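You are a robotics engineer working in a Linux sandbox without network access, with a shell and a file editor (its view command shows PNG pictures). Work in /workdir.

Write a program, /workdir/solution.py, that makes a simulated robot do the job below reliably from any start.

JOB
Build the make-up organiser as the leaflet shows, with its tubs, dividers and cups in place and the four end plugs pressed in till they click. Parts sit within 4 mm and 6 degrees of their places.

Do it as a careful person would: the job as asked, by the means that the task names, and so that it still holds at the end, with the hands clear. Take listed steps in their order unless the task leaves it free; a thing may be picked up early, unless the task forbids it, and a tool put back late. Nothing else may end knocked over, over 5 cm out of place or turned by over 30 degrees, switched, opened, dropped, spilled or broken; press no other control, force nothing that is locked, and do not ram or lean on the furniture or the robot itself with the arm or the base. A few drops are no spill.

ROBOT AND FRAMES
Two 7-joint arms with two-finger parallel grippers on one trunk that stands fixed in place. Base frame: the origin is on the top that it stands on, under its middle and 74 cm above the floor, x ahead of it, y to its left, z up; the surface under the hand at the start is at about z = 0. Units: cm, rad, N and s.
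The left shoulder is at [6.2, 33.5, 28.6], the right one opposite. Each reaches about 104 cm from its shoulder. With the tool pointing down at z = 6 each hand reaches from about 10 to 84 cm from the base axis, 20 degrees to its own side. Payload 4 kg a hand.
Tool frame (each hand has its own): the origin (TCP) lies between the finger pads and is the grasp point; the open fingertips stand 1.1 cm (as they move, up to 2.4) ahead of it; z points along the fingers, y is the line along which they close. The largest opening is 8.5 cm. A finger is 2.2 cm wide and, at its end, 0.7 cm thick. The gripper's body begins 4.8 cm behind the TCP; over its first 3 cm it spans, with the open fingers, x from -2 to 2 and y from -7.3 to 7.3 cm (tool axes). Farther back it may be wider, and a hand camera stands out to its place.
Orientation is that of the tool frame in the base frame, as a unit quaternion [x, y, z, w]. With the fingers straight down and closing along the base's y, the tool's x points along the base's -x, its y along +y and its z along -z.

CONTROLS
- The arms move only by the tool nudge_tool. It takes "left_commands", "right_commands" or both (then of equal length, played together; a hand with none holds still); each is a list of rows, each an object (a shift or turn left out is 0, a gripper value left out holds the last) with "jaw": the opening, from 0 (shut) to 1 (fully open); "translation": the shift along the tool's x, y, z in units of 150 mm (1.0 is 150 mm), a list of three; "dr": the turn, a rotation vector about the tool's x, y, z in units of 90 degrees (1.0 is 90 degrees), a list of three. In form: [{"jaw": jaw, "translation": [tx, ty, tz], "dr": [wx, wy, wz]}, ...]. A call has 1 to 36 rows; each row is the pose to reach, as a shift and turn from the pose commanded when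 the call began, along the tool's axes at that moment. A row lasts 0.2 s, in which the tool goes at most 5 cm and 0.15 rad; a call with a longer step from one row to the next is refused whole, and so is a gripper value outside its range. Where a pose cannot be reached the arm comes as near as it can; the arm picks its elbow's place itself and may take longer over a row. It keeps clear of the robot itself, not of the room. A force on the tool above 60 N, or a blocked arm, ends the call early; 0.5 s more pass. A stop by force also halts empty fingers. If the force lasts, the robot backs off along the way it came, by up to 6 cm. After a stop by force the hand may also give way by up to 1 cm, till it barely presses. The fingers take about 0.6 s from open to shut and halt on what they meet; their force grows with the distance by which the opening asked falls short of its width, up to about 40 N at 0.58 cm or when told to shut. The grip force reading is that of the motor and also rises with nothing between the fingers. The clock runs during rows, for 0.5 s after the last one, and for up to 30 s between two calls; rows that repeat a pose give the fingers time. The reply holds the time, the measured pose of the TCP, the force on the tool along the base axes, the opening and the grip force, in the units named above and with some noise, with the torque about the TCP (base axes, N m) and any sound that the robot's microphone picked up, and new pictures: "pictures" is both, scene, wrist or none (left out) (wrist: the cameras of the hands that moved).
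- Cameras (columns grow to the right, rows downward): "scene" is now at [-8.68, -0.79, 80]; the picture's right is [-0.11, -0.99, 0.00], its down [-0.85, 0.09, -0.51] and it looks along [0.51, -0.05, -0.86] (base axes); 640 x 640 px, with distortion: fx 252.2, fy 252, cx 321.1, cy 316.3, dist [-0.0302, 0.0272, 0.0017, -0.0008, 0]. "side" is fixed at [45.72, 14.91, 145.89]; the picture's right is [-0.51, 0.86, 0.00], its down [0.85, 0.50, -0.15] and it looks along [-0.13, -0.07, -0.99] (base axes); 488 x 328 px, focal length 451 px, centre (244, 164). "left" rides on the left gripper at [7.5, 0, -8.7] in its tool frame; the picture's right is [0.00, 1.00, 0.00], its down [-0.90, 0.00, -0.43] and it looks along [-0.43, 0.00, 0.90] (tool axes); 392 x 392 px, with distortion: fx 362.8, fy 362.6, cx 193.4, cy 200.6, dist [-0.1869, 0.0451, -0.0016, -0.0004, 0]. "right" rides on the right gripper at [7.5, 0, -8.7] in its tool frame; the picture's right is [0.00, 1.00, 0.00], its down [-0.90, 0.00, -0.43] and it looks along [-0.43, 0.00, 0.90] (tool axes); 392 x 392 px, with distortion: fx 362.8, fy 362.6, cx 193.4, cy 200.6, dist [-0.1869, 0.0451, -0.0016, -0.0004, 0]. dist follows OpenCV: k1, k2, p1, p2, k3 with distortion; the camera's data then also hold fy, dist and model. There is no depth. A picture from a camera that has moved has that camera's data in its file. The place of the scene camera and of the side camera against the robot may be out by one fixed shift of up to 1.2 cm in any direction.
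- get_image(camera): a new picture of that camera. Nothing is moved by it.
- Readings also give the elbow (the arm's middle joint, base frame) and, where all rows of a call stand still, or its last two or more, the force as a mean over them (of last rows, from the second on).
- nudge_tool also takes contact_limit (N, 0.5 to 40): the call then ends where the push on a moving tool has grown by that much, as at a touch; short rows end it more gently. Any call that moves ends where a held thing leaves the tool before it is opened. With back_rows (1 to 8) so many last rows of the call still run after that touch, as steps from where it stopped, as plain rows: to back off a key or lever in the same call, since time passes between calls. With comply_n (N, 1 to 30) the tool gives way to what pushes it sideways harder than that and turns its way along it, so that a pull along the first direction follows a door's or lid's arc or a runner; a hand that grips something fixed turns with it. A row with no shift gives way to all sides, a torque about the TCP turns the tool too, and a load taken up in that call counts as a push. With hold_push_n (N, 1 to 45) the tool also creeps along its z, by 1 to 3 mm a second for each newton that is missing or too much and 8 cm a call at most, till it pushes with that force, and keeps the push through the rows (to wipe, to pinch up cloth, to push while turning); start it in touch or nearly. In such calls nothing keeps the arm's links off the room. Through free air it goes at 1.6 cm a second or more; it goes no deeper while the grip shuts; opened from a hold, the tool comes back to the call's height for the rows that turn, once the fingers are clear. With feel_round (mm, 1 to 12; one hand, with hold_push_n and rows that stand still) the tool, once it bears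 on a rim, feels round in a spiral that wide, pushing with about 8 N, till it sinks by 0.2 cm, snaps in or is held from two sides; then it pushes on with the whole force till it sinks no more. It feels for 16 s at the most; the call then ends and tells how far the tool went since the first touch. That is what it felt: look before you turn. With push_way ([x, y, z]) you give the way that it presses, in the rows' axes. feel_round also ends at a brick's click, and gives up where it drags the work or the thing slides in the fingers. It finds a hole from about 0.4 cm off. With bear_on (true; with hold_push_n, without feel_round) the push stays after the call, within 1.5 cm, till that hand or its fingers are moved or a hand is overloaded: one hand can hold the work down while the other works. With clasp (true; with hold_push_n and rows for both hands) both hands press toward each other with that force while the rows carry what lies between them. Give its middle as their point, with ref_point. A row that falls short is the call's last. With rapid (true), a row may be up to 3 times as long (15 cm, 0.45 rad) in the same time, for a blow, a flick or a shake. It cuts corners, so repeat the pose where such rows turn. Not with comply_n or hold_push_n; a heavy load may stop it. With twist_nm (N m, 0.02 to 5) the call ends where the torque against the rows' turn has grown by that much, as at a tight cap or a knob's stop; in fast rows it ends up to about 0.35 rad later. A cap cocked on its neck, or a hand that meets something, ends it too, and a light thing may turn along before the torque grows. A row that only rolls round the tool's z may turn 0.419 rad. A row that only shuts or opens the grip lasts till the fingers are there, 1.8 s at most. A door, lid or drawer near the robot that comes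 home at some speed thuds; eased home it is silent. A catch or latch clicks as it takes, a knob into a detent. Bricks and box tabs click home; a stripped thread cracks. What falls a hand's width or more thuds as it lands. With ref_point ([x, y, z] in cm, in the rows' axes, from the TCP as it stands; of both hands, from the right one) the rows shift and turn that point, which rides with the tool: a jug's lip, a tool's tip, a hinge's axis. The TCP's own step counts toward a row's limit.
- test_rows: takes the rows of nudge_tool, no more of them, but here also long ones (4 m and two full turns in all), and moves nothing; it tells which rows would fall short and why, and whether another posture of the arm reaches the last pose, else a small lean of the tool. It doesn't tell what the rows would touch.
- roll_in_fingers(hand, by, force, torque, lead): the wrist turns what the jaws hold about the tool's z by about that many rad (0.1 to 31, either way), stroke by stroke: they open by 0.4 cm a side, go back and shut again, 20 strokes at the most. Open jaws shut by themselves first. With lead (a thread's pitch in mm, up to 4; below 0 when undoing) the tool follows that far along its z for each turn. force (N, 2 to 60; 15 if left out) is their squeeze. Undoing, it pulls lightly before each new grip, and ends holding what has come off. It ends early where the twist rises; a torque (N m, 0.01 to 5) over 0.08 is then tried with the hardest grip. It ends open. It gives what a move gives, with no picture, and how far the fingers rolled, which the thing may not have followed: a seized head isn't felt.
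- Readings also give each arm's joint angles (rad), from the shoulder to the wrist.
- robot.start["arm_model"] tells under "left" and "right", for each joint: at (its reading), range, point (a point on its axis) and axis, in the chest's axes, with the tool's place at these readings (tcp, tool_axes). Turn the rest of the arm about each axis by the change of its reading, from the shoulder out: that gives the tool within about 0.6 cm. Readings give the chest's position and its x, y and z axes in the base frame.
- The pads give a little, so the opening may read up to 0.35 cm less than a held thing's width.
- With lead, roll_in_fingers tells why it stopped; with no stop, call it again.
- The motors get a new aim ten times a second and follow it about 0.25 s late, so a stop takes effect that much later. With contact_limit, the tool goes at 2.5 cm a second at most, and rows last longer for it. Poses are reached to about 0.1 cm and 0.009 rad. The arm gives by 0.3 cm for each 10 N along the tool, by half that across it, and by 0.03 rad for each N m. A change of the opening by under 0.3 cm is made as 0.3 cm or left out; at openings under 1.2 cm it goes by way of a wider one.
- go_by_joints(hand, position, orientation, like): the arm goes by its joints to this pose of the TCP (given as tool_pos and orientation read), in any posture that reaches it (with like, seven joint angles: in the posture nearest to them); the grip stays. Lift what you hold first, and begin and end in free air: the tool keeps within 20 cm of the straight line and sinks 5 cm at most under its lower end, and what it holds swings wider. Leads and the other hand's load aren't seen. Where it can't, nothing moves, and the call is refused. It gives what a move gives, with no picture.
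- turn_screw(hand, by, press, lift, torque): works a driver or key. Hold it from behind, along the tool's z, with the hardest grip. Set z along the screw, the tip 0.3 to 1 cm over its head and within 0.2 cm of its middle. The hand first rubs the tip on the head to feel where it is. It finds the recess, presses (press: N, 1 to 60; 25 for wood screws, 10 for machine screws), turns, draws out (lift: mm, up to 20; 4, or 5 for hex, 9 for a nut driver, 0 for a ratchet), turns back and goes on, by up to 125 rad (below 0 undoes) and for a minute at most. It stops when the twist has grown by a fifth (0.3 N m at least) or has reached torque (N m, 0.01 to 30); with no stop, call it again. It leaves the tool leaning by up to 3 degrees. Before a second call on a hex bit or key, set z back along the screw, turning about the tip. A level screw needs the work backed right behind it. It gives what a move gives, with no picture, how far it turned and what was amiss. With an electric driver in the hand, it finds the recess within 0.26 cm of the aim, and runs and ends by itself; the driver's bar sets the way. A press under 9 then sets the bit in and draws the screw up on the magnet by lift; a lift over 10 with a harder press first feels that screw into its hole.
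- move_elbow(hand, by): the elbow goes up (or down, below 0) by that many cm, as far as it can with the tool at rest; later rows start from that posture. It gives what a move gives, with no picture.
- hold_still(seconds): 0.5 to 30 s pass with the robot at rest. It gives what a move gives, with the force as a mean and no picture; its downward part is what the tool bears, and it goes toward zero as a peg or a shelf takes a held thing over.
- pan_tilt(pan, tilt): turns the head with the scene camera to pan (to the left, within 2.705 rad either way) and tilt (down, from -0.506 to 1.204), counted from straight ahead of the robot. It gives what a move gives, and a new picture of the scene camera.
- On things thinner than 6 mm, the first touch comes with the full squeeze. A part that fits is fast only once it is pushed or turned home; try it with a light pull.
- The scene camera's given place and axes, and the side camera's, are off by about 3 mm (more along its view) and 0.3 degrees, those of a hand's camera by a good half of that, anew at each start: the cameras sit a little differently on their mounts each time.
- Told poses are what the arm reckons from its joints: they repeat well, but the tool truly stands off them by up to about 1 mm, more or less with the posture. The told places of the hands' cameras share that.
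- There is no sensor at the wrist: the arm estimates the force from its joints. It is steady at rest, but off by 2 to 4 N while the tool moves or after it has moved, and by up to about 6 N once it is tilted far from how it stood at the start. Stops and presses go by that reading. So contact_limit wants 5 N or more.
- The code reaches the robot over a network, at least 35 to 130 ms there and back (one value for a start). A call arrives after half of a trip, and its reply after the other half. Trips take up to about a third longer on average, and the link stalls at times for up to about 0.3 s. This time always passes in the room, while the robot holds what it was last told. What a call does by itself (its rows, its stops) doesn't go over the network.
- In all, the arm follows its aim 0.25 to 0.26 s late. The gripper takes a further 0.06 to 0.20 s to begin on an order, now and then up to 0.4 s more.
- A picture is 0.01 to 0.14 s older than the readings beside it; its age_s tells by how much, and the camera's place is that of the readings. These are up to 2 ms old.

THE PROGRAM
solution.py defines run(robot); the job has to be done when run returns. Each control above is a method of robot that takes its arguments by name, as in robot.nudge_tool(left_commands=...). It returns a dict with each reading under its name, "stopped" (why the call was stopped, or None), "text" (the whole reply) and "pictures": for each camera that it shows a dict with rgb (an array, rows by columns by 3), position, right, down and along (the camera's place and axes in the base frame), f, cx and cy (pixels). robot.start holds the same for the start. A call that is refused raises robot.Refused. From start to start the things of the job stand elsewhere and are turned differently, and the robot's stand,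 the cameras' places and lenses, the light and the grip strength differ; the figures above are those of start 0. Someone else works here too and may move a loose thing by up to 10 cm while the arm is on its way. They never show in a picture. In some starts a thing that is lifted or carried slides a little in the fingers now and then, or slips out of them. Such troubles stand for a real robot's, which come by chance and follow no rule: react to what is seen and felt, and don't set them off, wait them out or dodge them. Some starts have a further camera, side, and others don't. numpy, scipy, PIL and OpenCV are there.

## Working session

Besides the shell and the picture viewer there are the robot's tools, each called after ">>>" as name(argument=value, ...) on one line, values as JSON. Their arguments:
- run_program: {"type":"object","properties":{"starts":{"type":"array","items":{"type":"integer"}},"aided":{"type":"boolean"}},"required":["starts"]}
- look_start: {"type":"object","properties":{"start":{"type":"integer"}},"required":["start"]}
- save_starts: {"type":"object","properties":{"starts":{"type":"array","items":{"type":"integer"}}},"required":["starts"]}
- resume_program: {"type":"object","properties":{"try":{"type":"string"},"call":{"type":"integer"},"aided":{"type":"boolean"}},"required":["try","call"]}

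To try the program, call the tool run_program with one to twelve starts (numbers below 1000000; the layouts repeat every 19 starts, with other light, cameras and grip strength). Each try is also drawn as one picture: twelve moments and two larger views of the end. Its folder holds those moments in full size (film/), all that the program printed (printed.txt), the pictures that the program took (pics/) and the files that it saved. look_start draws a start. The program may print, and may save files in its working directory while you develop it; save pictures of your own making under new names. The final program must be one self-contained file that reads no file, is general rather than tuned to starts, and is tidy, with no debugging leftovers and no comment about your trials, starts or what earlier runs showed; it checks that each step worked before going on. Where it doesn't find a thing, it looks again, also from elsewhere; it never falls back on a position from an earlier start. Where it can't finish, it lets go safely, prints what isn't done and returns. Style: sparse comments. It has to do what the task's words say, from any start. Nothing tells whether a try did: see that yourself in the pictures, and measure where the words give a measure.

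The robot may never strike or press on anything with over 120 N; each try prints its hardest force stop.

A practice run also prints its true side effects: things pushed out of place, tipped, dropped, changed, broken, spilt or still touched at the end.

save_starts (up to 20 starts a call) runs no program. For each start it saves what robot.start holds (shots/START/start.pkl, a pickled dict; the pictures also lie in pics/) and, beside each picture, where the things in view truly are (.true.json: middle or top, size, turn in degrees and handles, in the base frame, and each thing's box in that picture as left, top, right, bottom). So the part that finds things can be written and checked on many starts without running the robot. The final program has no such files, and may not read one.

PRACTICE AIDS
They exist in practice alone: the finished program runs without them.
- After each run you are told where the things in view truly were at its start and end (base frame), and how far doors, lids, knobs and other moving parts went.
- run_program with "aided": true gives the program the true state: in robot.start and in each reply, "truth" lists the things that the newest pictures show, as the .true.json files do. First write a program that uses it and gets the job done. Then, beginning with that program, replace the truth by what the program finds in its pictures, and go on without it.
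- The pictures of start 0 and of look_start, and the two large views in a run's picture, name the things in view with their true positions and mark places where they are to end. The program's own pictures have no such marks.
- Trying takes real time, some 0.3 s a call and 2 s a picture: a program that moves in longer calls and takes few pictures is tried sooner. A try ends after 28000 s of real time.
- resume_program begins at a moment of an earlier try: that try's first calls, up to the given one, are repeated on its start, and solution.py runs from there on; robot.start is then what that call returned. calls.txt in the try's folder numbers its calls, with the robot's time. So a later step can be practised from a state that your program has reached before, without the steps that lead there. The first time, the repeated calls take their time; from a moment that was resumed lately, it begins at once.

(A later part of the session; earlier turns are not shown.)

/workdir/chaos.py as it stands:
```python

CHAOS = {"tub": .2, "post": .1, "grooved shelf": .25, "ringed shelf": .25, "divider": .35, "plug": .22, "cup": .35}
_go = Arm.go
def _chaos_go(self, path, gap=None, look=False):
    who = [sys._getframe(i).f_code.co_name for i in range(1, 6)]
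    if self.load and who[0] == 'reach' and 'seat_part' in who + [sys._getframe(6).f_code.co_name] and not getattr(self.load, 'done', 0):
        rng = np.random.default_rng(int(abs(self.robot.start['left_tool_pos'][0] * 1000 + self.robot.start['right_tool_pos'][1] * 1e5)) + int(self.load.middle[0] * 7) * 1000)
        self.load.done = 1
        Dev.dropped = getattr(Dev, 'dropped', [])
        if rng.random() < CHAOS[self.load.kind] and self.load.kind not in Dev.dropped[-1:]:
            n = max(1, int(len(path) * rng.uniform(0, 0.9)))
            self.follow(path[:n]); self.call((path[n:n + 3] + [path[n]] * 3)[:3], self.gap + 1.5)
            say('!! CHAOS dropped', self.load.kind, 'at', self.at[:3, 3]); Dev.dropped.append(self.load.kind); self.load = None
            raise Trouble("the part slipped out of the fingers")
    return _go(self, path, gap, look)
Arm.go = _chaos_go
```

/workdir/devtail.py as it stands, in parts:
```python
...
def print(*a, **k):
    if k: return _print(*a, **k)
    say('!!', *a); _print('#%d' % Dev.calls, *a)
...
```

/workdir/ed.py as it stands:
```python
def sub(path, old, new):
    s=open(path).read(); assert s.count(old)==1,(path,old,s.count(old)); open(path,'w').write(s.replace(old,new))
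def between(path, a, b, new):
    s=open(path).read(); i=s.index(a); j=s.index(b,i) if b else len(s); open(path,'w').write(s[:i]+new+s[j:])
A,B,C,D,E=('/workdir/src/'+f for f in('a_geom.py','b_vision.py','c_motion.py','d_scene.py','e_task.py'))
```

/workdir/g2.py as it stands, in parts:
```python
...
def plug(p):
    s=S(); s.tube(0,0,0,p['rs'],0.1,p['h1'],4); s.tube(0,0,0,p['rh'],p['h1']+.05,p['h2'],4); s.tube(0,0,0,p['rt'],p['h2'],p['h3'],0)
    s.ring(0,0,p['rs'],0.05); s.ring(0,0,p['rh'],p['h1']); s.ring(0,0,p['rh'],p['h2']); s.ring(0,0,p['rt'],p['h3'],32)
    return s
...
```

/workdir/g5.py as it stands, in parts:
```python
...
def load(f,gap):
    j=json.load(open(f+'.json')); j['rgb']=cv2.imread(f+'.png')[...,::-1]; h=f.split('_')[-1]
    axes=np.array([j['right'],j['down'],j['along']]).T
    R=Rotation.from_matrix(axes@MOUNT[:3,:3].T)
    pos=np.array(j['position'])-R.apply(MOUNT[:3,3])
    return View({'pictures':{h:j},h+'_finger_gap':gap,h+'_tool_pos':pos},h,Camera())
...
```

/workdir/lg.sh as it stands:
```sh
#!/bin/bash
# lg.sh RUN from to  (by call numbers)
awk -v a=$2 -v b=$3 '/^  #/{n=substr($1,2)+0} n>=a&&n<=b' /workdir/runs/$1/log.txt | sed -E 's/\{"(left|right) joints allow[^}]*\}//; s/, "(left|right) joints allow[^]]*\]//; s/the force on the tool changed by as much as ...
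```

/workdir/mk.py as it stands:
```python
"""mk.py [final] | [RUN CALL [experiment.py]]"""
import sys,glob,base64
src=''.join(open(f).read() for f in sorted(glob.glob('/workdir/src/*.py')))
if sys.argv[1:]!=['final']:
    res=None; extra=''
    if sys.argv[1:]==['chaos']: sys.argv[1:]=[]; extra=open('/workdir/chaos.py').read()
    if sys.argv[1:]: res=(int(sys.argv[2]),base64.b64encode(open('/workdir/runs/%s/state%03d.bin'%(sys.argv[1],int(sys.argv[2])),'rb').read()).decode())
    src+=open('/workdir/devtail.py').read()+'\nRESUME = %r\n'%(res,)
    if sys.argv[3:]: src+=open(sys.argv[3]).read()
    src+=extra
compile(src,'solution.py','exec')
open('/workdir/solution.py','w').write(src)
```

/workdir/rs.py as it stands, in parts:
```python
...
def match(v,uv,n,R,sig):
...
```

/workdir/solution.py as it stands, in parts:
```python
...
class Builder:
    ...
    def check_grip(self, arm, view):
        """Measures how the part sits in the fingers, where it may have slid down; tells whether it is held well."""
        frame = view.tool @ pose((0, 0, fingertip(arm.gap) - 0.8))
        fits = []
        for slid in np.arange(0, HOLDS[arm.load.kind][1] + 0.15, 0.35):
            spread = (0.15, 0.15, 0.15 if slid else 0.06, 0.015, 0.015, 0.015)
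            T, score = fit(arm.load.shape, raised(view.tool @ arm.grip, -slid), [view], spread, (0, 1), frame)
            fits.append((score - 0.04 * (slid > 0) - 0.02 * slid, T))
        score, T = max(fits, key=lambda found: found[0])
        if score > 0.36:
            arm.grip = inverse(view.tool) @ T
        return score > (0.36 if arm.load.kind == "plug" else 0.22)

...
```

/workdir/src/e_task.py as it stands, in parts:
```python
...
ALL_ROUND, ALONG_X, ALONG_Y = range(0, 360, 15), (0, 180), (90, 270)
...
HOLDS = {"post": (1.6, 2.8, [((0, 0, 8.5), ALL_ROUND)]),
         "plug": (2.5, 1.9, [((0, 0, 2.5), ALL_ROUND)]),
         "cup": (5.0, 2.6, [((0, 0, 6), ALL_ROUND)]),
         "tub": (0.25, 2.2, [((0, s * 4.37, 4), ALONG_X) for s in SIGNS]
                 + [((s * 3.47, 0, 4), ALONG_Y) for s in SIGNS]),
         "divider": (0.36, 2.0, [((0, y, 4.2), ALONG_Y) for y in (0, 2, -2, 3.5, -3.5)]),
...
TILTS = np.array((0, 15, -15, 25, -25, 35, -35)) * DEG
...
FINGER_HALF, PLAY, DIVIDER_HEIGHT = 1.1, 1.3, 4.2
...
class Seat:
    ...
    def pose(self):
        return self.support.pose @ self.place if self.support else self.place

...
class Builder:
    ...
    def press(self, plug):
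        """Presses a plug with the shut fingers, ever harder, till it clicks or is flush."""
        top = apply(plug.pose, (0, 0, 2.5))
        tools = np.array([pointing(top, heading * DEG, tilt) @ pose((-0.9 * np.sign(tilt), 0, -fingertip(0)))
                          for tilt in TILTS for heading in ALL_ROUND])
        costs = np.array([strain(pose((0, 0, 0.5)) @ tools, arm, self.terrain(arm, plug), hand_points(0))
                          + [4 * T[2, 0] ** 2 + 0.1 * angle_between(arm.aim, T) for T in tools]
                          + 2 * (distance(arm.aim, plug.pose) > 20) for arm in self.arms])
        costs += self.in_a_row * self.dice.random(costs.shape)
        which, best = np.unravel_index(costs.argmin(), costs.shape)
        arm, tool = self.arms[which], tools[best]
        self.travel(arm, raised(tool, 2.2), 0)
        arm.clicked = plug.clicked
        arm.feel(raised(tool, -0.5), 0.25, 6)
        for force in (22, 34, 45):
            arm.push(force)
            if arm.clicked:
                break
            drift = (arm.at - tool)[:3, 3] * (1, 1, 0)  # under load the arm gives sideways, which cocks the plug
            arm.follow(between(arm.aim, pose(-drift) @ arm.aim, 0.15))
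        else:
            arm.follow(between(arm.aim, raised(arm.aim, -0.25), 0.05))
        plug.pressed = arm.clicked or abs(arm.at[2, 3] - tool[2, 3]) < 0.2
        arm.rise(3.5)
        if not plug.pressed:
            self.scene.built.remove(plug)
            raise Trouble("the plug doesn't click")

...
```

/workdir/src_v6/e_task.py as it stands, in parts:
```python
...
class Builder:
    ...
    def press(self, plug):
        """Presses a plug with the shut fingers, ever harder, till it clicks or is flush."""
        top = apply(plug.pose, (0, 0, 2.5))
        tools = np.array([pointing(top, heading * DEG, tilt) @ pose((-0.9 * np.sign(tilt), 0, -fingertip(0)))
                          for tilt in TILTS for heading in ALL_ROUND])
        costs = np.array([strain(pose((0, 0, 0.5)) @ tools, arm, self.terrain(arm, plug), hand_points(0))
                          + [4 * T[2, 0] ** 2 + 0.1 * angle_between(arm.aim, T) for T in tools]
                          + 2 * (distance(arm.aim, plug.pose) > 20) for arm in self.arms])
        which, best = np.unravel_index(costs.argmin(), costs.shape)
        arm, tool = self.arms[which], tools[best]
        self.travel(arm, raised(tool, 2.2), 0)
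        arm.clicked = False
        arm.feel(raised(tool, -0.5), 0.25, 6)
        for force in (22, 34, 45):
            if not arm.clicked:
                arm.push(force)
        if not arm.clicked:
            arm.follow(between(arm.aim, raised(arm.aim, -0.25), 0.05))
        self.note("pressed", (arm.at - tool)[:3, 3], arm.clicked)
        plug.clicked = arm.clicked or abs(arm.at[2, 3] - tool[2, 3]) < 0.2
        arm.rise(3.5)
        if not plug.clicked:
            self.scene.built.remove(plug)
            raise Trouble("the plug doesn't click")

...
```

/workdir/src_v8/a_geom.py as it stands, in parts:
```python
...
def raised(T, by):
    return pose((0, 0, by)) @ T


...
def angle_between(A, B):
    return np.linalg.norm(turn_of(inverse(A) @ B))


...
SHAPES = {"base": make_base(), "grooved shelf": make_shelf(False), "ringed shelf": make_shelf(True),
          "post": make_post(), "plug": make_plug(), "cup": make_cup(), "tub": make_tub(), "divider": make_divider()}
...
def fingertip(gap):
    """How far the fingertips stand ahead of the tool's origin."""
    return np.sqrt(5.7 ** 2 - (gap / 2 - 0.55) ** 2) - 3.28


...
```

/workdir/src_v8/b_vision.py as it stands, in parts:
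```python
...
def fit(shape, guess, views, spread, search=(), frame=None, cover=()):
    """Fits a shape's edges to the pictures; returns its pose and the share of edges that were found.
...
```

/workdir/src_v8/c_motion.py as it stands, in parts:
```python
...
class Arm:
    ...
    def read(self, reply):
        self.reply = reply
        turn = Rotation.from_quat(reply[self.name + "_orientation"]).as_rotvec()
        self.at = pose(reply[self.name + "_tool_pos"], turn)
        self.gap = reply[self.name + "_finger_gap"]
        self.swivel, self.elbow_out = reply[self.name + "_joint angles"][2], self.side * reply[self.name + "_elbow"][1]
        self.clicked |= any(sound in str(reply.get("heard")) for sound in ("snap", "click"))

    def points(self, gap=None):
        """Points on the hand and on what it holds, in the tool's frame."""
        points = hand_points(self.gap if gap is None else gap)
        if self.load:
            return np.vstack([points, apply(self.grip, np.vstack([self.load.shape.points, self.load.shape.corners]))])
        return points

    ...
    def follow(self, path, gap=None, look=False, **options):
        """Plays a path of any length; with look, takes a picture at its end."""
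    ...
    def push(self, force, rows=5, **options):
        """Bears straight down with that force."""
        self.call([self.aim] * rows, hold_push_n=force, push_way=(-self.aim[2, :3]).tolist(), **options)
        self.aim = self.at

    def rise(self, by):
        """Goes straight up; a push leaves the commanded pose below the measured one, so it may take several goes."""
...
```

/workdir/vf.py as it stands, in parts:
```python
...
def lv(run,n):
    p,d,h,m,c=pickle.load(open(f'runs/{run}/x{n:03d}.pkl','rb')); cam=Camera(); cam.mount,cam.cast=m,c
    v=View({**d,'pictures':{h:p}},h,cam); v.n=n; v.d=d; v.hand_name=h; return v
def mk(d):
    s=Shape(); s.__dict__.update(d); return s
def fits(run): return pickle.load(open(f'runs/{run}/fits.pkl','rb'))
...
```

```bash
cd /workdir && ./lg.sh 043_start84 520 545 150 | grep -v "n1[0-9] at"; python - <<'E'
import pickle,numpy as np
np.set_printoptions(precision=2, suppress=True, linewidth=200)
for run in ('042_start84','043_start84'):
  for n,name,a,b,at,ok,o,q in pickle.load(open(f'runs/{run}/errs.pkl','rb')):
    if 'hold_push_n' in o and at[2,3]>23.3 and n>440: print(run,n,name,at[:3,3],'z',at[:3,2],'x',at[:3,0],np.array(q))
E
```

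```text
 fit8 measure_seated v[521, 518, 516, 519] d [.2 .01 .39] r [-.4 3. -. ] s .67 at [13.36 -1.58 19.4 ]
 fit9 measure_seated v[518, 519, 516, 521] d [.12 -. -.97] r [-.2 -. . ] s .43 at [29.4 -12.83 18.03]
 fit10 measure_seated v[519, 516, 518, 521] d [.06 -.03 -1.19] r [-.3 -.7 -. ] s .69 at [35.44 -4.17 17.81]
 found v516-521 on ringed shelf: DOUBT MISSING []
 #522 1348/147s move_ r n0 {'by': 20} at [24.22 6.43 35.14] F [2. 1. -.] gap 8.48 q3 -.5 ey 14 
 #524 1356/152s r n7 at [44.98 -43.06 31.97] F [2. 2. -.] gap 8.48 q3 .1 ey 35 
 #525 1361/157s l n20 at [12.82 -1.52 26.16] F [-1. -. 1.] gap .00 q3 -.6 ey 26 
 #526 1364/161s l n14 {lim6} at [12.98 -1.65 24.57] F [-1. -. 1.] gap .00 q3 -.6 ey 26 {"row 11: touch"}
 #527 1365/165s l n5 {'hold_push_n': 22} at [13.02 -1.74 24.48] F [-1. . 21.] gap .00 q3 -.6 ey 26 
 #528 1366/168s l n2 at [12.98 -1.6 24.44] F [-2. -1. 20.] gap .00 q3 -.6 ey 26 
 #529 1368/173s l n5 {'hold_push_n': 34} at [12.87 -1.73 23.97] F [-5. 1. 33.] gap .00 q3 -.6 ey 26 {'heard': 'snap'}
 #530 1369/178s l n4 at [12.95 -1.46 26.08] F [-1. -1. -1.] gap .00 q3 -.6 ey 26 
 #531 1370/181s l n2 at [12.83 -1.72 27.44] F [-1. -1. -1.] gap .00 q3 -.6 ey 27 
== plug after call 531
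 job right plu82[17.8 -26.9 1.8] tilt 25 in part 25 open 3.8 pick
 #532 1372/182s move_ l n0 {'by': 20} at [12.84 -1.73 27.41] F [-1. -1. -1.] gap .00 q3 -.6 ey 27 
 #533 1372/183s move_ l n0 {'by': 20} at [12.84 -1.73 27.42] F [-1. -1. -2.] gap .00 q3 -.6 ey 27 
 #534 1377/188s l n20 at [44.93 43.18 31.95] F [-1. -1. -.] gap .00 q3 .1 ey 36 
 #536 1383/194s r n6 at [19.12 -26.4 13.3 ] F [1. 2. -1.] gap 8.48 q3 -.2 ey 30 
 #537 1386/197s r n9 at [18.24 -26.74 6.66] F [2. 2. -1.] gap 3.84 q3 -.1 ey 27 
 #538 1389/199s r n9 {lim8} at [18.25 -26.74 3.77] F [2. 1. -.] gap 3.84 q3 -.1 ey 25 
 #539 1390/201s r n3 at [18.27 -26.73 3.7 ] F [2. 1. -.] gap 2.44 q3 -.1 ey 26 
 #540 1391/204s r n4 at [18.28 -26.72 5.89] F [2. 2. -1.] gap 2.44 q3 -.1 ey 27 
 #542 1397/216s r n6 at [29.13 -12.4 24.59] F [1. 1. -1.] gap 2.44 q3 -.5 ey 25 
 fit11 check_grip v[542] d [-.1 .01 .02] r [-.2 -.5 .1] s .59 at [29.24 -13. 21.39]
 fit12 measure_stack v[542] d [.05 .05 . ] r [. . .1] s .70 at [24.35 -2.81 16.8 ]
 #543 1401/227s r n19 {lim10} at [29.28 -12.18 22.82] F [2. . -2.] gap 2.44 q3 -.5 ey 25 {"row 15: touch"}
 #544 1402/233s r n5 {'hold_push_n': 10} at [29.27 -12.18 22.69] F [2. . 10.] gap 2.44 q3 -.5 ey 24 
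 #545 1405/240s r n3 at [29.27 -12.17 22.76] F [2. 1. -1.] gap 3.80 q3 -.5 ey 24 
042_start84 470 left [19.55  7.07 23.93] z [ 0.  0. -1.] x [ 0.71 -0.7   0.  ] [ 0.76  0.06 -0.34  2.04  0.03  1.05 -0.34]
042_start84 486 left [13.22 -1.78 24.51] z [-0.25 -0.01 -0.97] x [ 0.97  0.   -0.25] [ 0.95  0.26 -0.26  1.82 -0.19  1.17 -1.12]
042_start84 487 left [13.2  -1.92 24.42] z [-0.25 -0.01 -0.97] x [ 0.97  0.   -0.25] [ 0.95  0.26 -0.26  1.82 -0.19  1.16 -1.12]
042_start84 488 left [13.25 -1.99 24.37] z [-0.25 -0.02 -0.97] x [ 0.97 -0.   -0.25] [ 0.95  0.26 -0.26  1.82 -0.19  1.15 -1.12]
042_start84 524 right [13.13 -1.25 24.45] z [-0.22  0.14 -0.97] x [ 0.84 -0.48 -0.26] [ 0.82  0.1  -0.3   2.01 -0.27  1.02 -1.5 ]
042_start84 525 right [13.   -1.12 23.94] z [-0.22  0.14 -0.96] x [ 0.84 -0.48 -0.26] [ 0.82  0.11 -0.3   2.02 -0.27  1.   -1.5 ]
042_start84 542 right [ 29.49 -12.54  24.2 ] z [ 0.  0. -1.] x [-0.26  0.96 -0.  ] [ 0.34  0.11 -0.41  1.98  0.05  1.06  1.06]
042_start84 543 right [ 29.52 -12.49  23.76] z [ 0.01  0.   -1.  ] x [-0.26  0.97 -0.  ] [ 0.35  0.11 -0.41  2.    0.05  1.04  1.06]
042_start84 560 right [34.78 -3.98 23.6 ] z [ 0.41  0.07 -0.91] x [-0.9  -0.15 -0.42] [ 0.32  0.23 -0.83  2.04  0.73  0.83  1.72]
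042_start84 577 right [35.41 -3.86 23.81] z [ 0.01  0.   -1.  ] x [-1.    0.   -0.01] [ 0.2   0.44 -0.83  1.69  0.35  1.16  2.02]
042_start84 595 right [20.96 -0.53 24.26] z [-0.11  0.24 -0.96] x [ 0.41 -0.87 -0.27] [ 0.76  0.11 -0.18  2.01 -0.27  0.91 -1.93]
042_start84 610 left [28.07 -5.24 24.29] z [-0.26  0.02 -0.97] x [ 0.96 -0.08 -0.26] [ 0.78  0.51 -0.21  1.44 -0.1   1.37 -0.86]
043_start84 486 left [13.3  -1.74 24.43] z [-0.25 -0.01 -0.97] x [ 0.97  0.   -0.25] [ 0.95  0.26 -0.26  1.82 -0.19  1.17 -1.12]
043_start84 488 left [13.19 -1.73 24.38] z [-0.25 -0.02 -0.97] x [ 0.97 -0.   -0.25] [ 0.95  0.25 -0.26  1.83 -0.19  1.15 -1.12]
043_start84 490 left [13.18 -1.68 24.32] z [-0.24 -0.02 -0.97] x [ 0.97 -0.   -0.24] [ 0.95  0.24 -0.26  1.84 -0.19  1.14 -1.12]
043_start84 527 left [13.02 -1.74 24.48] z [-0.25 -0.01 -0.97] x [ 0.97 -0.01 -0.25] [ 0.69  0.3  -0.61  1.81 -0.08  1.15 -1.24]
043_start84 529 left [12.87 -1.73 23.97] z [-0.25 -0.01 -0.97] x [ 0.97 -0.01 -0.25] [ 0.69  0.3  -0.61  1.83 -0.08  1.13 -1.24]
043_start84 552 right [ 29.52 -12.63  24.22] z [ 0.01  0.   -1.  ] x [-0.26  0.97  0.  ] [ 0.28  0.11 -0.47  1.99  0.06  1.05  1.06]
043_start84 554 right [ 29.36 -12.63  23.75] z [ 0.01  0.01 -1.  ] x [-0.26  0.97  0.  ] [ 0.28  0.1  -0.47  2.    0.06  1.03  1.05]
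043_start84 571 right [34.65 -4.   23.68] z [ 0.42  0.07 -0.91] x [-0.89 -0.15 -0.42] [ 0.26  0.25 -0.93  2.04  0.78  0.85  1.67]
043_start84 588 right [35.48 -3.82 24.13] z [ 0.01  0.01 -1.  ] x [-1.    0.   -0.01] [ 0.23  0.41 -0.78  1.69  0.32  1.15  2.05]
043_start84 590 right [35.36 -3.87 23.74] z [ 0.02  0.01 -1.  ] x [-1.    0.   -0.02] [ 0.23  0.41 -0.78  1.71  0.32  1.13  2.05]
043_start84 609 right [21.02 -0.49 24.23] z [-0.11  0.24 -0.97] x [ 0.4  -0.88 -0.26] [ 0.62  0.12 -0.35  2.   -0.24  0.91 -1.96]
043_start84 622 left [28.24 -5.29 24.28] z [-0.26  0.03 -0.96] x [ 0.96 -0.08 -0.26] [ 0.79  0.51 -0.18  1.44 -0.12  1.38 -0.84]
```

```bash
cd /workdir && cat > pr.py <<'E'
import pickle,glob,re,numpy as np,collections
st=collections.defaultdict(list)
for d in sorted(glob.glob('runs/03[1-9]_*')+glob.glob('runs/04*')):
    try: E={e[0]:e for e in pickle.load(open(d+'/errs.pkl','rb'))}; L=open(d+'/log.txt').read().split('\n')
    except Exception: continue
    cur=None; out=[]
    for l in L:
        m=re.match(r"  #(\d+) .*'hold_push_n': (22|34|45)\}",l)
        if m:
            n,f=int(m[1]),int(m[2])
            if f==22:
                t=round(np.degrees(np.arccos(-E[n][4][2,2]*.99999))/5)*5; cur=[t,'x']; out.append(cur)
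            if 'snap' in l: cur[1]=f
    for t,f in out: st[t].append(f)
    print(d[5:],' '.join('%d:%s'%tuple(o) for o in out))
for t in sorted(st): print(t,collections.Counter(st[t]))
E
python pr.py; grep -n "def make_hand" -A22 src/a_geom.py; grep -n "def fingertip" -A5 src/a_geom.py
```

```text
031_start30 0:22 0:22 0:34 0:22
031_start31 0:34 0:22 0:22
031_start32 0:34 15:22 0:34 0:22
031_start33 15:34 0:34 0:22
031_start34 0:34 0:34 0:22 0:22
031_start35 
031_start37 0:22 0:22 0:22 0:34
031_start38 0:22 0:22 0:34 0:22
031_start39 
031_start40 0:34 0:22 0:22 0:34
031_start41 0:22 0:22 0:34 0:34
031_start42 0:22 0:22 0:22 0:34
032_start38 
033_start33 0:22
034_start43 0:22 0:22 0:34 0:22
034_start44 0:22 0:34 0:34 0:22
034_start45 0:34 0:22 0:34 0:34
034_start46 0:22 0:22 0:34 15:34
034_start47 0:22 0:22 0:22 0:22
034_start48 0:34 0:22 0:22
034_start49 0:22 0:34 0:22 0:22
034_start51 15:34 0:22 0:22 0:34
034_start52 0:22 0:34 0:22 0:34
034_start54 0:34 0:22 0:34 0:34
034_start57 0:34 0:34 0:22 0:22
034_start58 15:34 0:34 0:34 0:34
036_start59 0:22 0:22 0:34 0:22
036_start64 0:34 0:34 0:22 0:34
036_start69 0:34 0:22 0:22 0:34
036_start72 0:34 0:22 0:34 0:22
039_start34 0:22
040_start34 0:22
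042_start84 0:22 15:x 15:34 0:34 0:22
043_start84 15:x 15:34 0:34 0:x
0 Counter({22: 59, 34: 44, 'x': 1})
15 Counter({34: 6, 'x': 2, 22: 1})
277:def make_hand(gap):
278-    shape, tip, half = Shape(), fingertip(gap), gap / 2
279-    for s in SIGNS:
280-        shape.box((-1.1, 1.1), (s * half, s * (half + 0.7)), (tip - 3.75, tip))
281-        for back, out, wide in ((1.2, 1.35, 0.9), (2.5, 1.9, 1.2), (3.8, 3.0, 1.8)):
282-            shape.box((-wide, wide), (s * (half + 0.3), s * (half + out)), (tip - back - 3, tip - back))
283-    shape.box((-2, 2), (-5.6 - 0.2 * gap, 5.6 + 0.2 * gap), (-9, min(-4.8, tip - 6.5)))
284-    return shape
272:def fingertip(gap):
273-    """How far the fingertips stand ahead of the tool's origin."""
274-    return np.sqrt(5.7 ** 2 - (gap / 2 - 0.55) ** 2) - 3.28
275-
276-
277-def make_hand(gap):
```

```bash
cd /workdir && ./lg.sh 043_start84 556 595 150 | grep -v "n1[0-9] at"; ./lg.sh 042_start84 555 580 150 | grep -v "n1[0-9] at"
```

```text
 #556 1423/277s r n2 at [29.3 -12.62 27.22] F [1. 1. -1.] gap .00 q3 -.5 ey 33 
== plug after call 556
 job right plu86[28.4 -17.9 1.3] tilt 25 in part 25 open 3.8 pick
 #559 1432/286s r n4 at [29.06 -19.45 23.4 ] F [1. 1. .] gap 8.53 q3 -.0 ey 33 
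 #562 1440/293s r n7 {lim8} at [28.56 -18.43 3.99] F [. . 2.] gap 3.84 q3 -.2 ey 36 
 #563 1442/295s r n3 at [28.55 -18.42 3.98] F [. . 2.] gap 2.44 q3 -.2 ey 36 
 #564 1443/297s r n4 at [28.53 -18.47 6.19] F [. . .] gap 2.44 q3 -.1 ey 34 
 #565 1448/303s r n20 at [30.28 -14.4 27.73] F [1. 1. -.] gap 2.44 q3 -.2 ey 30 
 #568 1454/315s r n4 at [34.31 -5.41 26.55] F [2. . -1.] gap 2.44 q3 -.8 ey 30 
 fit15 check_grip v[569] d [.13 .01 .05] r [-.2 -1.6 .1] s .60 at [35.33 -4.06 21.32]
 fit16 measure_stack v[569] d [-.07 .08 . ] r [. -. -.3] s .71 at [24.24 -2.69 16.8 ]
 #570 1461/335s r n17 {lim10} at [34.69 -4.09 23.71] F [. . 1.] gap 2.44 q3 -.9 ey 31 {"row 15: touch"}
 #571 1463/342s r n5 {'hold_push_n': 10} at [34.65 -4. 23.68] F [1. -1. 9.] gap 2.44 q3 -.9 ey 31 
 #572 1464/347s r n3 at [34.65 -4. 23.72] F [. -. -1.] gap 3.72 q3 -.9 ey 31 
 #573 1465/348s r n2 at [34.65 -4.14 24.8 ] F [. . -1.] gap 3.72 q3 -.9 ey 32 
 #574 1466/349s r n1 at [34.63 -4.04 25.34] F [1. . -.] gap 3.72 q3 -1.0 ey 32 
 #575 1469/351s r n9 at [35.9 -8.63 26.3 ] F [. . -1.] gap 3.72 q3 -.9 ey 32 
 #576 1471/353s move_ r n0 {'by': 20} at [35.88 -8.62 26.32] F [. -. -.] gap 3.72 q3 -.2 ey 29 
 #580 1482/363s go_by r n0 at [45.02 -43. 32.03] F [1. 1. -2.] gap 3.72 q3 .1 ey 36 
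 #583 1491/372s r n4 at [37.73 -9.6 28.96] F [1. . .] gap 8.53 q3 -.7 ey 31 
 #584 1492/374s r n5 at [36.76 -5. 28.3 ] F [1. . -.] gap 8.53 q3 -.8 ey 32 
 #585 1494/376s r n7 at [36.52 -3.91 28.26] F [1. -. -.] gap 8.53 q3 -.8 ey 32 
 fit17 measure_stack v[585] d [-.02 -.01 -. ] r [. . .2] s .79 at [24.22 -2.7 16.8 ]
 fit18 measure_seated v[585] d [-.07 -.02 .57] r [.1 -1. . ] s .73 at [35.24 -4.03 19.57]
 #586 1498/380s r n9 at [35.26 -3.97 26.07] F [1. . -1.] gap .00 q3 -.8 ey 30 
 #587 1500/385s r n15 {lim6} at [35.33 -3.99 24.37] F [1. . 1.] gap .00 q3 -.8 ey 30 {"row 12: touch"}
 #588 1502/391s r n5 {'hold_push_n': 22} at [35.48 -3.82 24.13] F [1. -. 21.] gap .00 q3 -.8 ey 30 
 #589 1503/394s r n3 at [35.27 -4.02 23.81] F [2. 1. 14.] gap .00 q3 -.8 ey 30 {'heard': 'snap'}
 #590 1505/400s r n5 {'hold_push_n': 34} at [35.36 -3.87 23.74] F [2. . 34.] gap .00 q3 -.8 ey 30 
 #591 1506/405s r n4 at [35.15 -4.21 25.47] F [1. 1. -.] gap .00 q3 -.8 ey 30 
 #592 1507/407s r n2 at [35.28 -3.84 27.23] F [1. . .] gap .00 q3 -.8 ey 31 
== cup after call 592
 job right cup74[34.1 -26.6 3.5] tilt 15 in part 15 open 6.3 pick
 #593 1509/409s move_ r n0 {'by': 20} at [35.37 -3.85 27.24] F [1. 1. 1.] gap .00 q3 -.6 ey 29 
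 #594 1510/411s move_ r n0 {'by': 20} at [35.37 -3.86 27.23] F [1. 1. 1.] gap .00 q3 -.3 ey 27 
 #557 1441/1431s r n4 at [34.36 -5.17 26.46] F [1. -. -1.] gap 2.44 q3 -.8 ey 30 
 fit92 check_grip v[558] d [.16 .01 .06] r [-.3 -1.8 .1] s .58 at [35.27 -4.01 21.24]
 fit93 measure_stack v[558] d [-.06 .04 . ] r [-. . -.4] s .72 at [24.26 -2.68 16.8 ]
 #559 1448/1447s r n17 {lim10} at [34.77 -4.07 23.69] F [-. . 1.] gap 2.44 q3 -.8 ey 31 {"row 15: touch"}
 #560 1449/1452s r n5 {'hold_push_n': 10} at [34.78 -3.98 23.6 ] F [. -. 10.] gap 2.44 q3 -.8 ey 31 
 #561 1451/1455s r n3 at [34.78 -4. 23.64] F [-. . -1.] gap 3.72 q3 -.8 ey 31 
 #562 1452/1455s r n2 at [34.75 -4.13 24.84] F [1. -. -2.] gap 3.72 q3 -.8 ey 31 
 #563 1453/1456s r n1 at [34.75 -4.02 25.32] F [1. . -2.] gap 3.72 q3 -.8 ey 32 
 #564 1455/1458s r n9 at [36.03 -8.64 26.34] F [1. . -.] gap 3.72 q3 -.8 ey 31 
 #565 1456/1458s move_ r n0 {'by': 20} at [36.02 -8.64 26.34] F [2. . -.] gap 3.72 q3 -.8 ey 31 
 #566 1457/1459s move_ r n0 {'by': 20} at [36.02 -8.64 26.34] F [1. . -.] gap 3.72 q3 -.8 ey 31 
 #572 1475/1471s r n4 at [37.8 -9.68 28.94] F [1. 1. -.] gap 8.53 q3 -.7 ey 32 
 #573 1476/1472s r n5 at [36.8 -4.96 28.39] F [. . -1.] gap 8.53 q3 -.8 ey 32 
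 #574 1478/1474s r n7 at [36.55 -3.86 28.2 ] F [-. . -1.] gap 8.53 q3 -.8 ey 32 
 fit94 measure_stack v[574] d [-.07 .01 -. ] r [. -. .1] s .72 at [24.19 -2.67 16.8 ]
 fit95 measure_seated v[574] d [-.05 -.02 .57] r [.4 -.9 . ] s .73 at [35.22 -3.99 19.57]
 #575 1482/1477s r n9 at [35.26 -3.97 26.13] F [1. 1. -.] gap .00 q3 -.8 ey 31 
 #576 1485/1481s r n15 {lim6} at [35.34 -3.91 24.37] F [2. . 1.] gap .00 q3 -.8 ey 30 {"row 12: touch"}
 #577 1486/1486s r n5 {'hold_push_n': 22} at [35.41 -3.86 23.81] F [2. -. 15.] gap .00 q3 -.8 ey 30 {'heard': 'snap'}
 #578 1488/1489s r n4 at [35.26 -4.02 26.51] F [2. 1. -1.] gap .00 q3 -.8 ey 31 
 #579 1489/1490s r n1 at [35.41 -3.88 27.39] F [2. 1. -2.] gap .00 q3 -.9 ey 31 
== cup after call 579
 job right cup74[34.1 -26.6 3.5] tilt 15 in part 15 open 6.3 pick
 #580 1490/1492s move_ r n0 {'by': 20} at [35.41 -3.87 27.35] F [2. 1. -2.] gap .00 q3 -.7 ey 30 
```

```bash
cd /workdir && cat > p1.py <<'E'
from ed import *
sub(E, "[4 * T[2, 0] ** 2 + 0.1 * angle_between(arm.aim, T) for T in tools]", "[15 * abs(T[2, 0]) + 0.1 * angle_between(arm.aim, T) for T in tools]")
sub(E, "@ pose((-0.9 * np.sign(tilt), 0, -fingertip(0)))\n                          for tilt", "@ pose((-FINGER_HALF * np.sign(tilt), 0, 0))\n                          for tilt")
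sub(E, "for tilt in TILTS for heading in ALL_ROUND])\n        costs", "for tilt in TILTS for heading in ALL_ROUND]) @ pose((0, 0, -fingertip(0)))\n        costs")
sub(E, '''            arm.push(force)
            if arm.clicked:
                break
            drift = (arm.at - tool)[:3, 3] * (1, 1, 0)  # under load the arm gives sideways, which cocks the plug
            arm.follow(between(arm.aim, pose(-drift) @ arm.aim, 0.15))
        else:
            arm.follow(between(arm.aim, raised(arm.aim, -0.25), 0.05))
''', '''            if not arm.clicked:
                arm.push(force)
            if not arm.clicked:  # under load the arm gives sideways, which cocks the plug
                arm.follow(between(arm.aim, pose((tool - arm.at)[:3, 3] * (1, 1, 0)) @ arm.aim, 0.15))
        if not arm.clicked:
            arm.follow(between(arm.aim, raised(arm.aim, -0.25), 0.05))
''')
E
python p1.py; awk 'length>120' src/*.py; grep -n "def press" -A32 src/e_task.py; cat vf.py | head -30
```

```text
582:    def press(self, plug):
583-        """Presses a plug with the shut fingers, ever harder, till it clicks or is flush."""
584-        top = apply(plug.pose, (0, 0, 2.5))
585-        tools = np.array([pointing(top, heading * DEG, tilt) @ pose((-FINGER_HALF * np.sign(tilt), 0, 0))
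586-                          for tilt in TILTS for heading in ALL_ROUND]) @ pose((0, 0, -fingertip(0)))
587-        costs = np.array([strain(pose((0, 0, 0.5)) @ tools, arm, self.terrain(arm, plug), hand_points(0))
588-                          + [15 * abs(T[2, 0]) + 0.1 * angle_between(arm.aim, T) for T in tools]
589-                          + 2 * (distance(arm.aim, plug.pose) > 20) for arm in self.arms])
590-        costs += self.in_a_row * self.dice.random(costs.shape)
591-        which, best = np.unravel_index(costs.argmin(), costs.shape)
592-        arm, tool = self.arms[which], tools[best]
593-        self.travel(arm, raised(tool, 2.2), 0)
594-        arm.clicked = plug.clicked
595-        arm.feel(raised(tool, -0.5), 0.25, 6)
596-        for force in (22, 34, 45):
597-            if not arm.clicked:
598-                arm.push(force)
599-            if not arm.clicked:  # under load the arm gives sideways, which cocks the plug
600-                arm.follow(between(arm.aim, pose((tool - arm.at)[:3, 3] * (1, 1, 0)) @ arm.aim, 0.15))
601-        if not arm.clicked:
602-            arm.follow(between(arm.aim, raised(arm.aim, -0.25), 0.05))
603-        plug.pressed = arm.clicked or abs(arm.at[2, 3] - tool[2, 3]) < 0.2
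604-        arm.rise(3.5)
605-        if not plug.pressed:
606-            self.scene.built.remove(plug)
607-            raise Trouble("the plug doesn't click")
608-
609-    def seat_part(self, arm, seat, turn):
610-        part, arm.clicked = arm.load, False
611-        self.insert(arm, seat, turn)
612-        part.pose, part.clicked = seat.pose, arm.clicked
613-        self.scene.built.append(part)
614-        self.let_go(arm)
"""vf.py RUN fit numbers... : overlays"""
from dev import *
def lv(run,n):
    p,d,h,m,c=pickle.load(open(f'runs/{run}/x{n:03d}.pkl','rb')); cam=Camera(); cam.mount,cam.cast=m,c
    v=View({**d,'pictures':{h:p}},h,cam); v.n=n; v.d=d; v.hand_name=h; return v
def mk(d):
    s=Shape(); s.__dict__.update(d); return s
def fits(run): return pickle.load(open(f'runs/{run}/fits.pkl','rb'))
if __name__=='__main__':
    import os; os.system('rm -f v/o.png'); run=sys.argv[1]; F=fits(run); ims=[]; lab=[]
    for a in sys.argv[2:]:
        if a[0]=='v' and not os.path.exists('runs/%s/x%03d.pkl'%(run,int(a[1:]))): print('no',a); continue
        if a[0]=='v': v=lv(run,int(a[1:])); ims.append(draw(v,[])); lab.append(a); continue
        vs,sh,g,T,cov=F[int(a)]; v=lv(run,vs[-1]); im=draw(v,[])
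        for U,col in((T,(0,255,0)),):
            for q in outline(mk(sh),U,v,[(mk(c),W) for c,W in cov],np.eye(4))[0]: cv2.circle(im,tuple(np.round((q+.5)*2-.5).astype(int)),2,col,-1)
        ims.append(im); lab.append('fit%s v%d'%(a,vs[-1]))
    n=len(ims); mont(ims,min(n,2 if n<5 else 3),784 if n<3 else 620 if n<5 else 500,'v/o.png',lab)
```

```bash
cd /workdir && cat > pr2.py <<'E'
import pickle,glob,re,numpy as np,collections
np.set_printoptions(precision=2, suppress=True, linewidth=200)
R=[]
for d in sorted(glob.glob('runs/03[1-9]_*')+glob.glob('runs/04*')):
    try: E={e[0]:e for e in pickle.load(open(d+'/errs.pkl','rb'))}; L=open(d+'/log.txt').read().split('\n')
    except Exception: continue
    for l in L:
        m=re.match(r"  #(\d+) .*'hold_push_n': (22|34|45)\}",l)
        if m:
            n,f=int(m[1]),int(m[2])
            if f==22: z0=E[n-1][3][2,3]+.5; touch=E[n-1][4][2,3]-z0; tilt=E[n][4][2,2]>-.99
            R.append((f,'snap' in l,tilt,touch,E[n][4][2,3]-z0))
R=np.array(R,float)
for t in (0,1):
  m=(R[:,0]==22)&(R[:,2]==t); print('tilt',t,'touch',np.percentile(R[m,3],[0,5,50,95,100]))
  for f in (22,34,45):
    for s in (0,1):
        m=(R[:,0]==f)&(R[:,1]==s)&(R[:,2]==t)
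        if m.any(): print('  ',f,s,m.sum(),np.percentile(R[m,4],[0,5,50,95,100]))
E
python pr2.py
```

```text
tilt 0 touch [0.35 0.36 0.51 0.59 0.61]
   22 0 45 [0.24 0.26 0.32 0.37 0.4 ]
   22 1 59 [-0.21 -0.14 -0.1  -0.02  0.1 ]
   34 0 1 [-0.15 -0.15 -0.15 -0.15 -0.15]
   34 1 44 [-0.21 -0.17 -0.13 -0.1  -0.07]
tilt 1 touch [0.51 0.51 0.55 0.65 0.66]
   22 0 8 [0.31 0.32 0.41 0.46 0.47]
   22 1 1 [-0.07 -0.07 -0.07 -0.07 -0.07]
   34 0 2 [0.34 0.34 0.36 0.38 0.38]
   34 1 6 [-0.12 -0.12 -0.1  -0.05 -0.04]
   45 0 2 [0.28 0.28 0.3  0.32 0.33]
```

```bash
cd /workdir && cat > p1.py <<'E'
from ed import *
between(E, "        for force in (22, 34, 45):", "        arm.rise(3.5)", '''        flush = abs(arm.at[2, 3] - tool[2, 3]) < 0.2
        for force in (22, 34, 45):
            arm.push(force)
            if not arm.clicked:  # under load the arm gives sideways, which cocks the plug
                arm.follow(between(arm.aim, pose((tool - arm.at)[:3, 3] * (1, 1, 0)) @ arm.aim, 0.15))
            if arm.clicked:
                break
        else:
            arm.follow(between(arm.aim, raised(arm.aim, -0.25), 0.05))
        plug.pressed = arm.clicked or flush
''')
sub(E, '"""Presses a plug with the shut fingers, ever harder, till it clicks or is flush."""', '"""Presses a plug with the shut fingers, ever harder, till it clicks; one that is flush has clicked before."""')
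E
python p1.py; awk 'length>120' src/*.py; python mk.py 042_start84 472
cat > g6.py <<'E'
from vf import *
import glob,sys
n=0
for d in sorted(glob.glob('runs/036_*')+glob.glob('runs/042_*')+glob.glob('runs/034_start4[3-6]')):
    run=d[5:]; F=fits(run); L=open(d+'/log.txt').read()
    import re
    for m in re.finditer(r'fit(\d+) check_grip',L):
        vs,sh,g,T,cov=F[int(m[1])]; v=lv(run,vs[-1]); shape=mk(sh)
        kind=next(k for k in SHAPES if SHAPES[k].points.shape==shape.points.shape and np.allclose(SHAPES[k].points,shape.points))
        frame = v.tool @ pose((0, 0, fingertip(v.gap) - 0.8)); sc=[]
        for slid in np.arange(0, HOLDS[kind][1] + 0.15, 0.35):
            spread = (0.15, 0.15, 0.15 if slid else 0.06, 0.015, 0.015, 0.015)
            sc.append(fit(shape, raised(g, -slid), [v], spread, (0, 1), frame)[1]- 0.04 * (slid > 0) - 0.02 * slid)
        n+=1
        if len(sc)>5 and max(sc[5:])>max(sc[:5])-.08: print(run,vs,kind,np.round(sc,2),flush=True)
print(n)
E
timeout 550 python g6.py
```

```text
036_start69 [205] divider [0.43 0.47 0.42 0.44 0.47 0.48 0.52]
186
```

>>> resume_program(try="042_start84", call=472)

```text
start 84: the program ran to its end; ended at 1448 s after 97 calls; force stops 0; side effects: none; picture: runs/044_start84/film.png
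truly, at the start (base frame, cm): rack base middle [24.3, -2.8, 1.3], turned 145.0 degrees; grooved shelf middle [43.5, 33.9, 2.0], turned -17.0 degrees; ringed shelf middle [40.0, -49.4, 2.0], turned -127.0 degrees; rack post middle [18.2, 27.3, 4.8], turned -90.0 degrees; rack post middle [18.2, 32.1, 4.8], turned -90.0 degrees; rack post middle [23.8, 27.3, 4.8], turned -90.0 degrees; rack post middle [23.8, 32.1, 4.8], turned -90.0 degrees; little tub middle [21.0, 38.7, 2.5], turned -90.0 degrees; brush cup middle [38.5, 15.3, 3.5], turned -90.0 degrees; shelf divider middle [21.0, 21.5, 2.6], turned -90.0 degrees; rack post middle [18.2, -36.3, 4.8], turned -90.0 degrees; rack post middle [18.2, -41.1, 4.8], turned -90.0 degrees; rack post middle [23.8, -36.3, 4.8], turned -90.0 degrees; rack post middle [23.8, -41.1, 4.8], turned -90.0 degrees; little tub middle [21.0, -47.7, 2.5], turned -90.0 degrees; brush cup middle [34.1, -26.6, 3.5], turned 28.0 degrees
truly, at the end (base frame, cm): rack base middle [24.3, -2.8, 1.3], turned 145.0 degrees; grooved shelf middle [24.3, -2.8, 9.6], turned -35.0 degrees; ringed shelf middle [24.3, -2.8, 18.5], turned -35.0 degrees; rack post middle [29.3, -12.8, 5.1], turned 0.0 degrees; rack post middle [29.3, -12.8, 13.9], turned -65.0 degrees; rack post middle [13.3, -1.5, 5.1], turned -63.0 degrees; rack post middle [19.4, 7.2, 5.1], turned -143.0 degrees; brush cup middle [27.8, -5.2, 21.6], turned -22.0 degrees; shelf divider middle [27.1, -4.6, 11.8], turned -35.0 degrees; rack post middle [19.3, 7.2, 13.9], turned -74.0 degrees; rack post middle [13.3, -1.5, 13.9], turned -48.0 degrees; brush cup middle [20.8, -0.3, 21.6], turned -61.0 degrees; end plug middle [13.2, -1.5, 20.2], turned -24.0 degrees; end plug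 middle [19.3, 7.2, 20.3], turned 33.0 degrees; end plug middle [29.3, -12.7, 20.2], turned 37.0 degrees; end plug middle [35.4, -4.0, 20.3], turned 42.0 degrees
#569 built 21
#569 calls 569 real 338 s
```

```bash
cd /workdir && ./lg.sh 044_start84 482 494 150; python pr.py | tail -4
```

```text
 #482 1241/42s l n3 at [13.88 -1.57 24.95] F [-2. -1. -1.] gap 3.80 q3 -.3 ey 23 
 #483 1243/43s l n6 at [12.12 -1.42 28.17] F [-1. -1. -.] gap 8.53 q3 -.3 ey 24 
 fit2 measure_stack v[483] d [.08 -. -. ] r [-. . .] s .75 at [24.48 -2.8 16.8 ]
 fit3 measure_seated v[483] d [-.01 -. .66] r [.4 -.2 . ] s .79 at [13.41 -1.52 19.66]
 #484 1249/48s l n19 at [13.35 -1.59 26.14] F [-1. -1. -1.] gap .00 q3 -.2 ey 27 
 #485 1252/52s l n15 {lim6} at [13.41 -1.63 24.48] F [-1. -. 2.] gap .00 q3 -.2 ey 26 {"row 11: touch"}
 #486 1253/56s l n5 {'hold_push_n': 22} at [13.4 -1.78 24.28] F [-1. . 21.] gap .00 q3 -.2 ey 26 
 #487 1254/60s l n3 at [13.41 -1.6 24.26] F [-1. -1. 19.] gap .00 q3 -.2 ey 26 
 #488 1256/64s l n5 {'hold_push_n': 34} at [13.4 -1.72 23.78] F [-2. . 34.] gap .00 q3 -.2 ey 26 {'heard': 'snap'}
 #489 1258/68s l n4 at [13.42 -1.34 25.55] F [-. -1. .] gap .00 q3 -.2 ey 27 
 #490 1258/69s l n2 at [13.38 -1.73 27.33] F [-1. -1. -.] gap .00 q3 -.2 ey 27 
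== plug after call 490
 job right plu82[17.8 -26.9 1.8] tilt 25 in part 25 open 3.8 pick
 #491 1266/76s l n29 at [45.02 43.1 31.85] F [-1. -1. .] gap .00 q3 .6 ey 31 
 #492 1268/78s go_by l n0 at [45.02 43.04 32.03] F [-2. -1. -1.] gap .00 q3 .0 ey 36 
 #493 1272/81s r n19 at [21.44 -22.24 19.37] F [1. 1. -1.] gap 8.48 q3 -.4 ey 30 
 #494 1276/85s r n13 at [18.14 -26.49 6.67] F [2. 1. -1.] gap 3.84 q3 -.3 ey 24 
043_start84 15:x 15:34 0:34 0:x
044_start84 0:34 0:34 0:x
0 Counter({22: 59, 34: 46, 'x': 2})
15 Counter({34: 6, 'x': 2, 22: 1})
```

```bash
cd /workdir && ./lg.sh 036_start69 200 214 150; grep -n snap runs/044_start84/log.txt | cut -c1-90
```

```text
 #200 665/723s l n8 at [27.33 29.29 8.48] F [-1. -. 1.] gap 1.65 q3 -.1 
 #201 668/725s l n10 {lim8} at [27.34 29.34 5.23] F [-2. 1. 2.] gap 1.68 q3 -.1 
 #202 669/726s l n3 at [27.37 29.33 5.18] F [-1. 1. 1.] gap .40 q3 -.1 
 #203 670/728s l n4 at [27.37 29.35 7.42] F [-1. 1. -1.] gap .40 q3 -.1 
 #204 674/733s l n15 at [27.04 7.47 18.46] F [-. 1. -.] gap .40 q3 -.4 
 #205 676/737s l n9 at [26.96 1.95 17.29] F [-1. -. .] gap .40 q3 -.5 
 fit33 check_grip v[205] d [.03 . -.01] r [.1 .3 -. ] s .43 at [26.86 4.66 12.5 ]
 fit34 measure_stack v[205] d [-.06 .02 . ] r [-. . -.2] s .64 at [30.17 4.82 7.9 ]
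 #206 680/744s l n20 {lim10} at [26.91 1.99 15.76] F [-1. -. 1.] gap .40 q3 -.5 {"row 14: touch"}
 #207 682/747s l n5 {'hold_push_n': 10} at [26.92 1.9 15.73] F [-2. 1. 10.] gap .40 q3 -.5 
 #208 683/750s l n3 at [26.92 1.9 15.75] F [-2. 1. .] gap 1.68 q3 -.5 
 #209 684/751s l n3 at [26.84 2.05 17.49] F [-1. . -1.] gap 1.68 q3 -.5 
 #210 687/754s l n8 at [26.95 .52 23.95] F [-1. . 1.] gap 8.48 q3 -.5 
 fit35 measure_stack v[210] d [.01 -.04 -.01] r [-. . .1] s .67 at [30.18 4.78 7.89]
 fit36 measure_seated v[210] d [.01 -.03 .11] r [-.6 .3 .1] s .79 at [26.78 4.61 9.8 ]
== divider after call 210
 job right div57[23.6 -19.3 2.6] tilt 25 in part 25 open 1.7 pick
 #211 688/756s move_ l n0 {'by': 20} at [26.95 .52 23.95] F [-2. 1. .] gap 8.48 q3 -.4 
 #212 693/759s l n17 at [41.06 33.77 30.63] F [-. . .] gap 8.48 q3 .1 
 #213 695/761s l n7 at [45.01 42.98 31.93] F [-. -1. 1.] gap 8.48 q3 .2 
 #214 699/764s r n15 at [27.75 -19.61 14.7 ] F [-. . .] gap 8.51 q3 -.2 
22:  #488 1256/64s nudge l n5 {'hold_push_n': 34} at [13.4  -1.72 23.78] F [-2.  0. 34.] g
50:  #510 1311/149s nudge r n5 {'hold_push_n': 34} at [ 29.48 -12.6   23.76] F [ 0. -1. 34
81:  #535 1368/242s nudge r n3  at [35.33 -3.96 23.8 ] F [ 2.  0. 14.] gap 0.00 q3 -0.5 ey
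```

```bash
cd /workdir && cat > p1.py <<'E'
from ed import *
sub(E, "np.arange(0, HOLDS[arm.load.kind][1] + 0.15, 0.35)", "np.arange(0, HOLDS[arm.load.kind][1], 0.35)")
E
python p1.py; awk 'length>120' src/*.py; cp -r src src_v9; python mk.py final; cp solution.py final_v9.py; diff final_v8.py final_v9.py
```

```text
1579c1579
<         for slid in (0, 0.35, 0.7, 1.05, 1.4):
---
>         for slid in np.arange(0, HOLDS[arm.load.kind][1], 0.35):
1813c1813
<         """Presses a plug with the shut fingers, ever harder, till it clicks or is flush."""
---
>         """Presses a plug with the shut fingers, ever harder, till it clicks; one that is flush has clicked before."""
1815,1816c1815,1816
<         tools = np.array([pointing(top, heading * DEG, tilt) @ pose((-0.9 * np.sign(tilt), 0, -fingertip(0)))
<                           for tilt in TILTS for heading in ALL_ROUND])
---
>         tools = np.array([pointing(top, heading * DEG, tilt) @ pose((-FINGER_HALF * np.sign(tilt), 0, 0))
>                           for tilt in TILTS for heading in ALL_ROUND]) @ pose((0, 0, -fingertip(0)))
1818c1818
<                           + [4 * T[2, 0] ** 2 + 0.1 * angle_between(arm.aim, T) for T in tools]
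---
>                           + [15 * abs(T[2, 0]) + 0.1 * angle_between(arm.aim, T) for T in tools]
1819a1820
>         costs += self.in_a_row * self.dice.random(costs.shape)
1824a1826
>         flush = abs(arm.at[2, 3] - tool[2, 3]) < 0.2
1826a1829,1830
>             if not arm.clicked:  # under load the arm gives sideways, which cocks the plug
>                 arm.follow(between(arm.aim, pose((tool - arm.at)[:3, 3] * (1, 1, 0)) @ arm.aim, 0.15))
1831c1835
<         plug.pressed = arm.clicked or abs(arm.at[2, 3] - tool[2, 3]) < 0.2
---
>         plug.pressed = arm.clicked or flush
1929a1934
>         self.check_grip(arm, arm.move(arm.aim, look=True))
```

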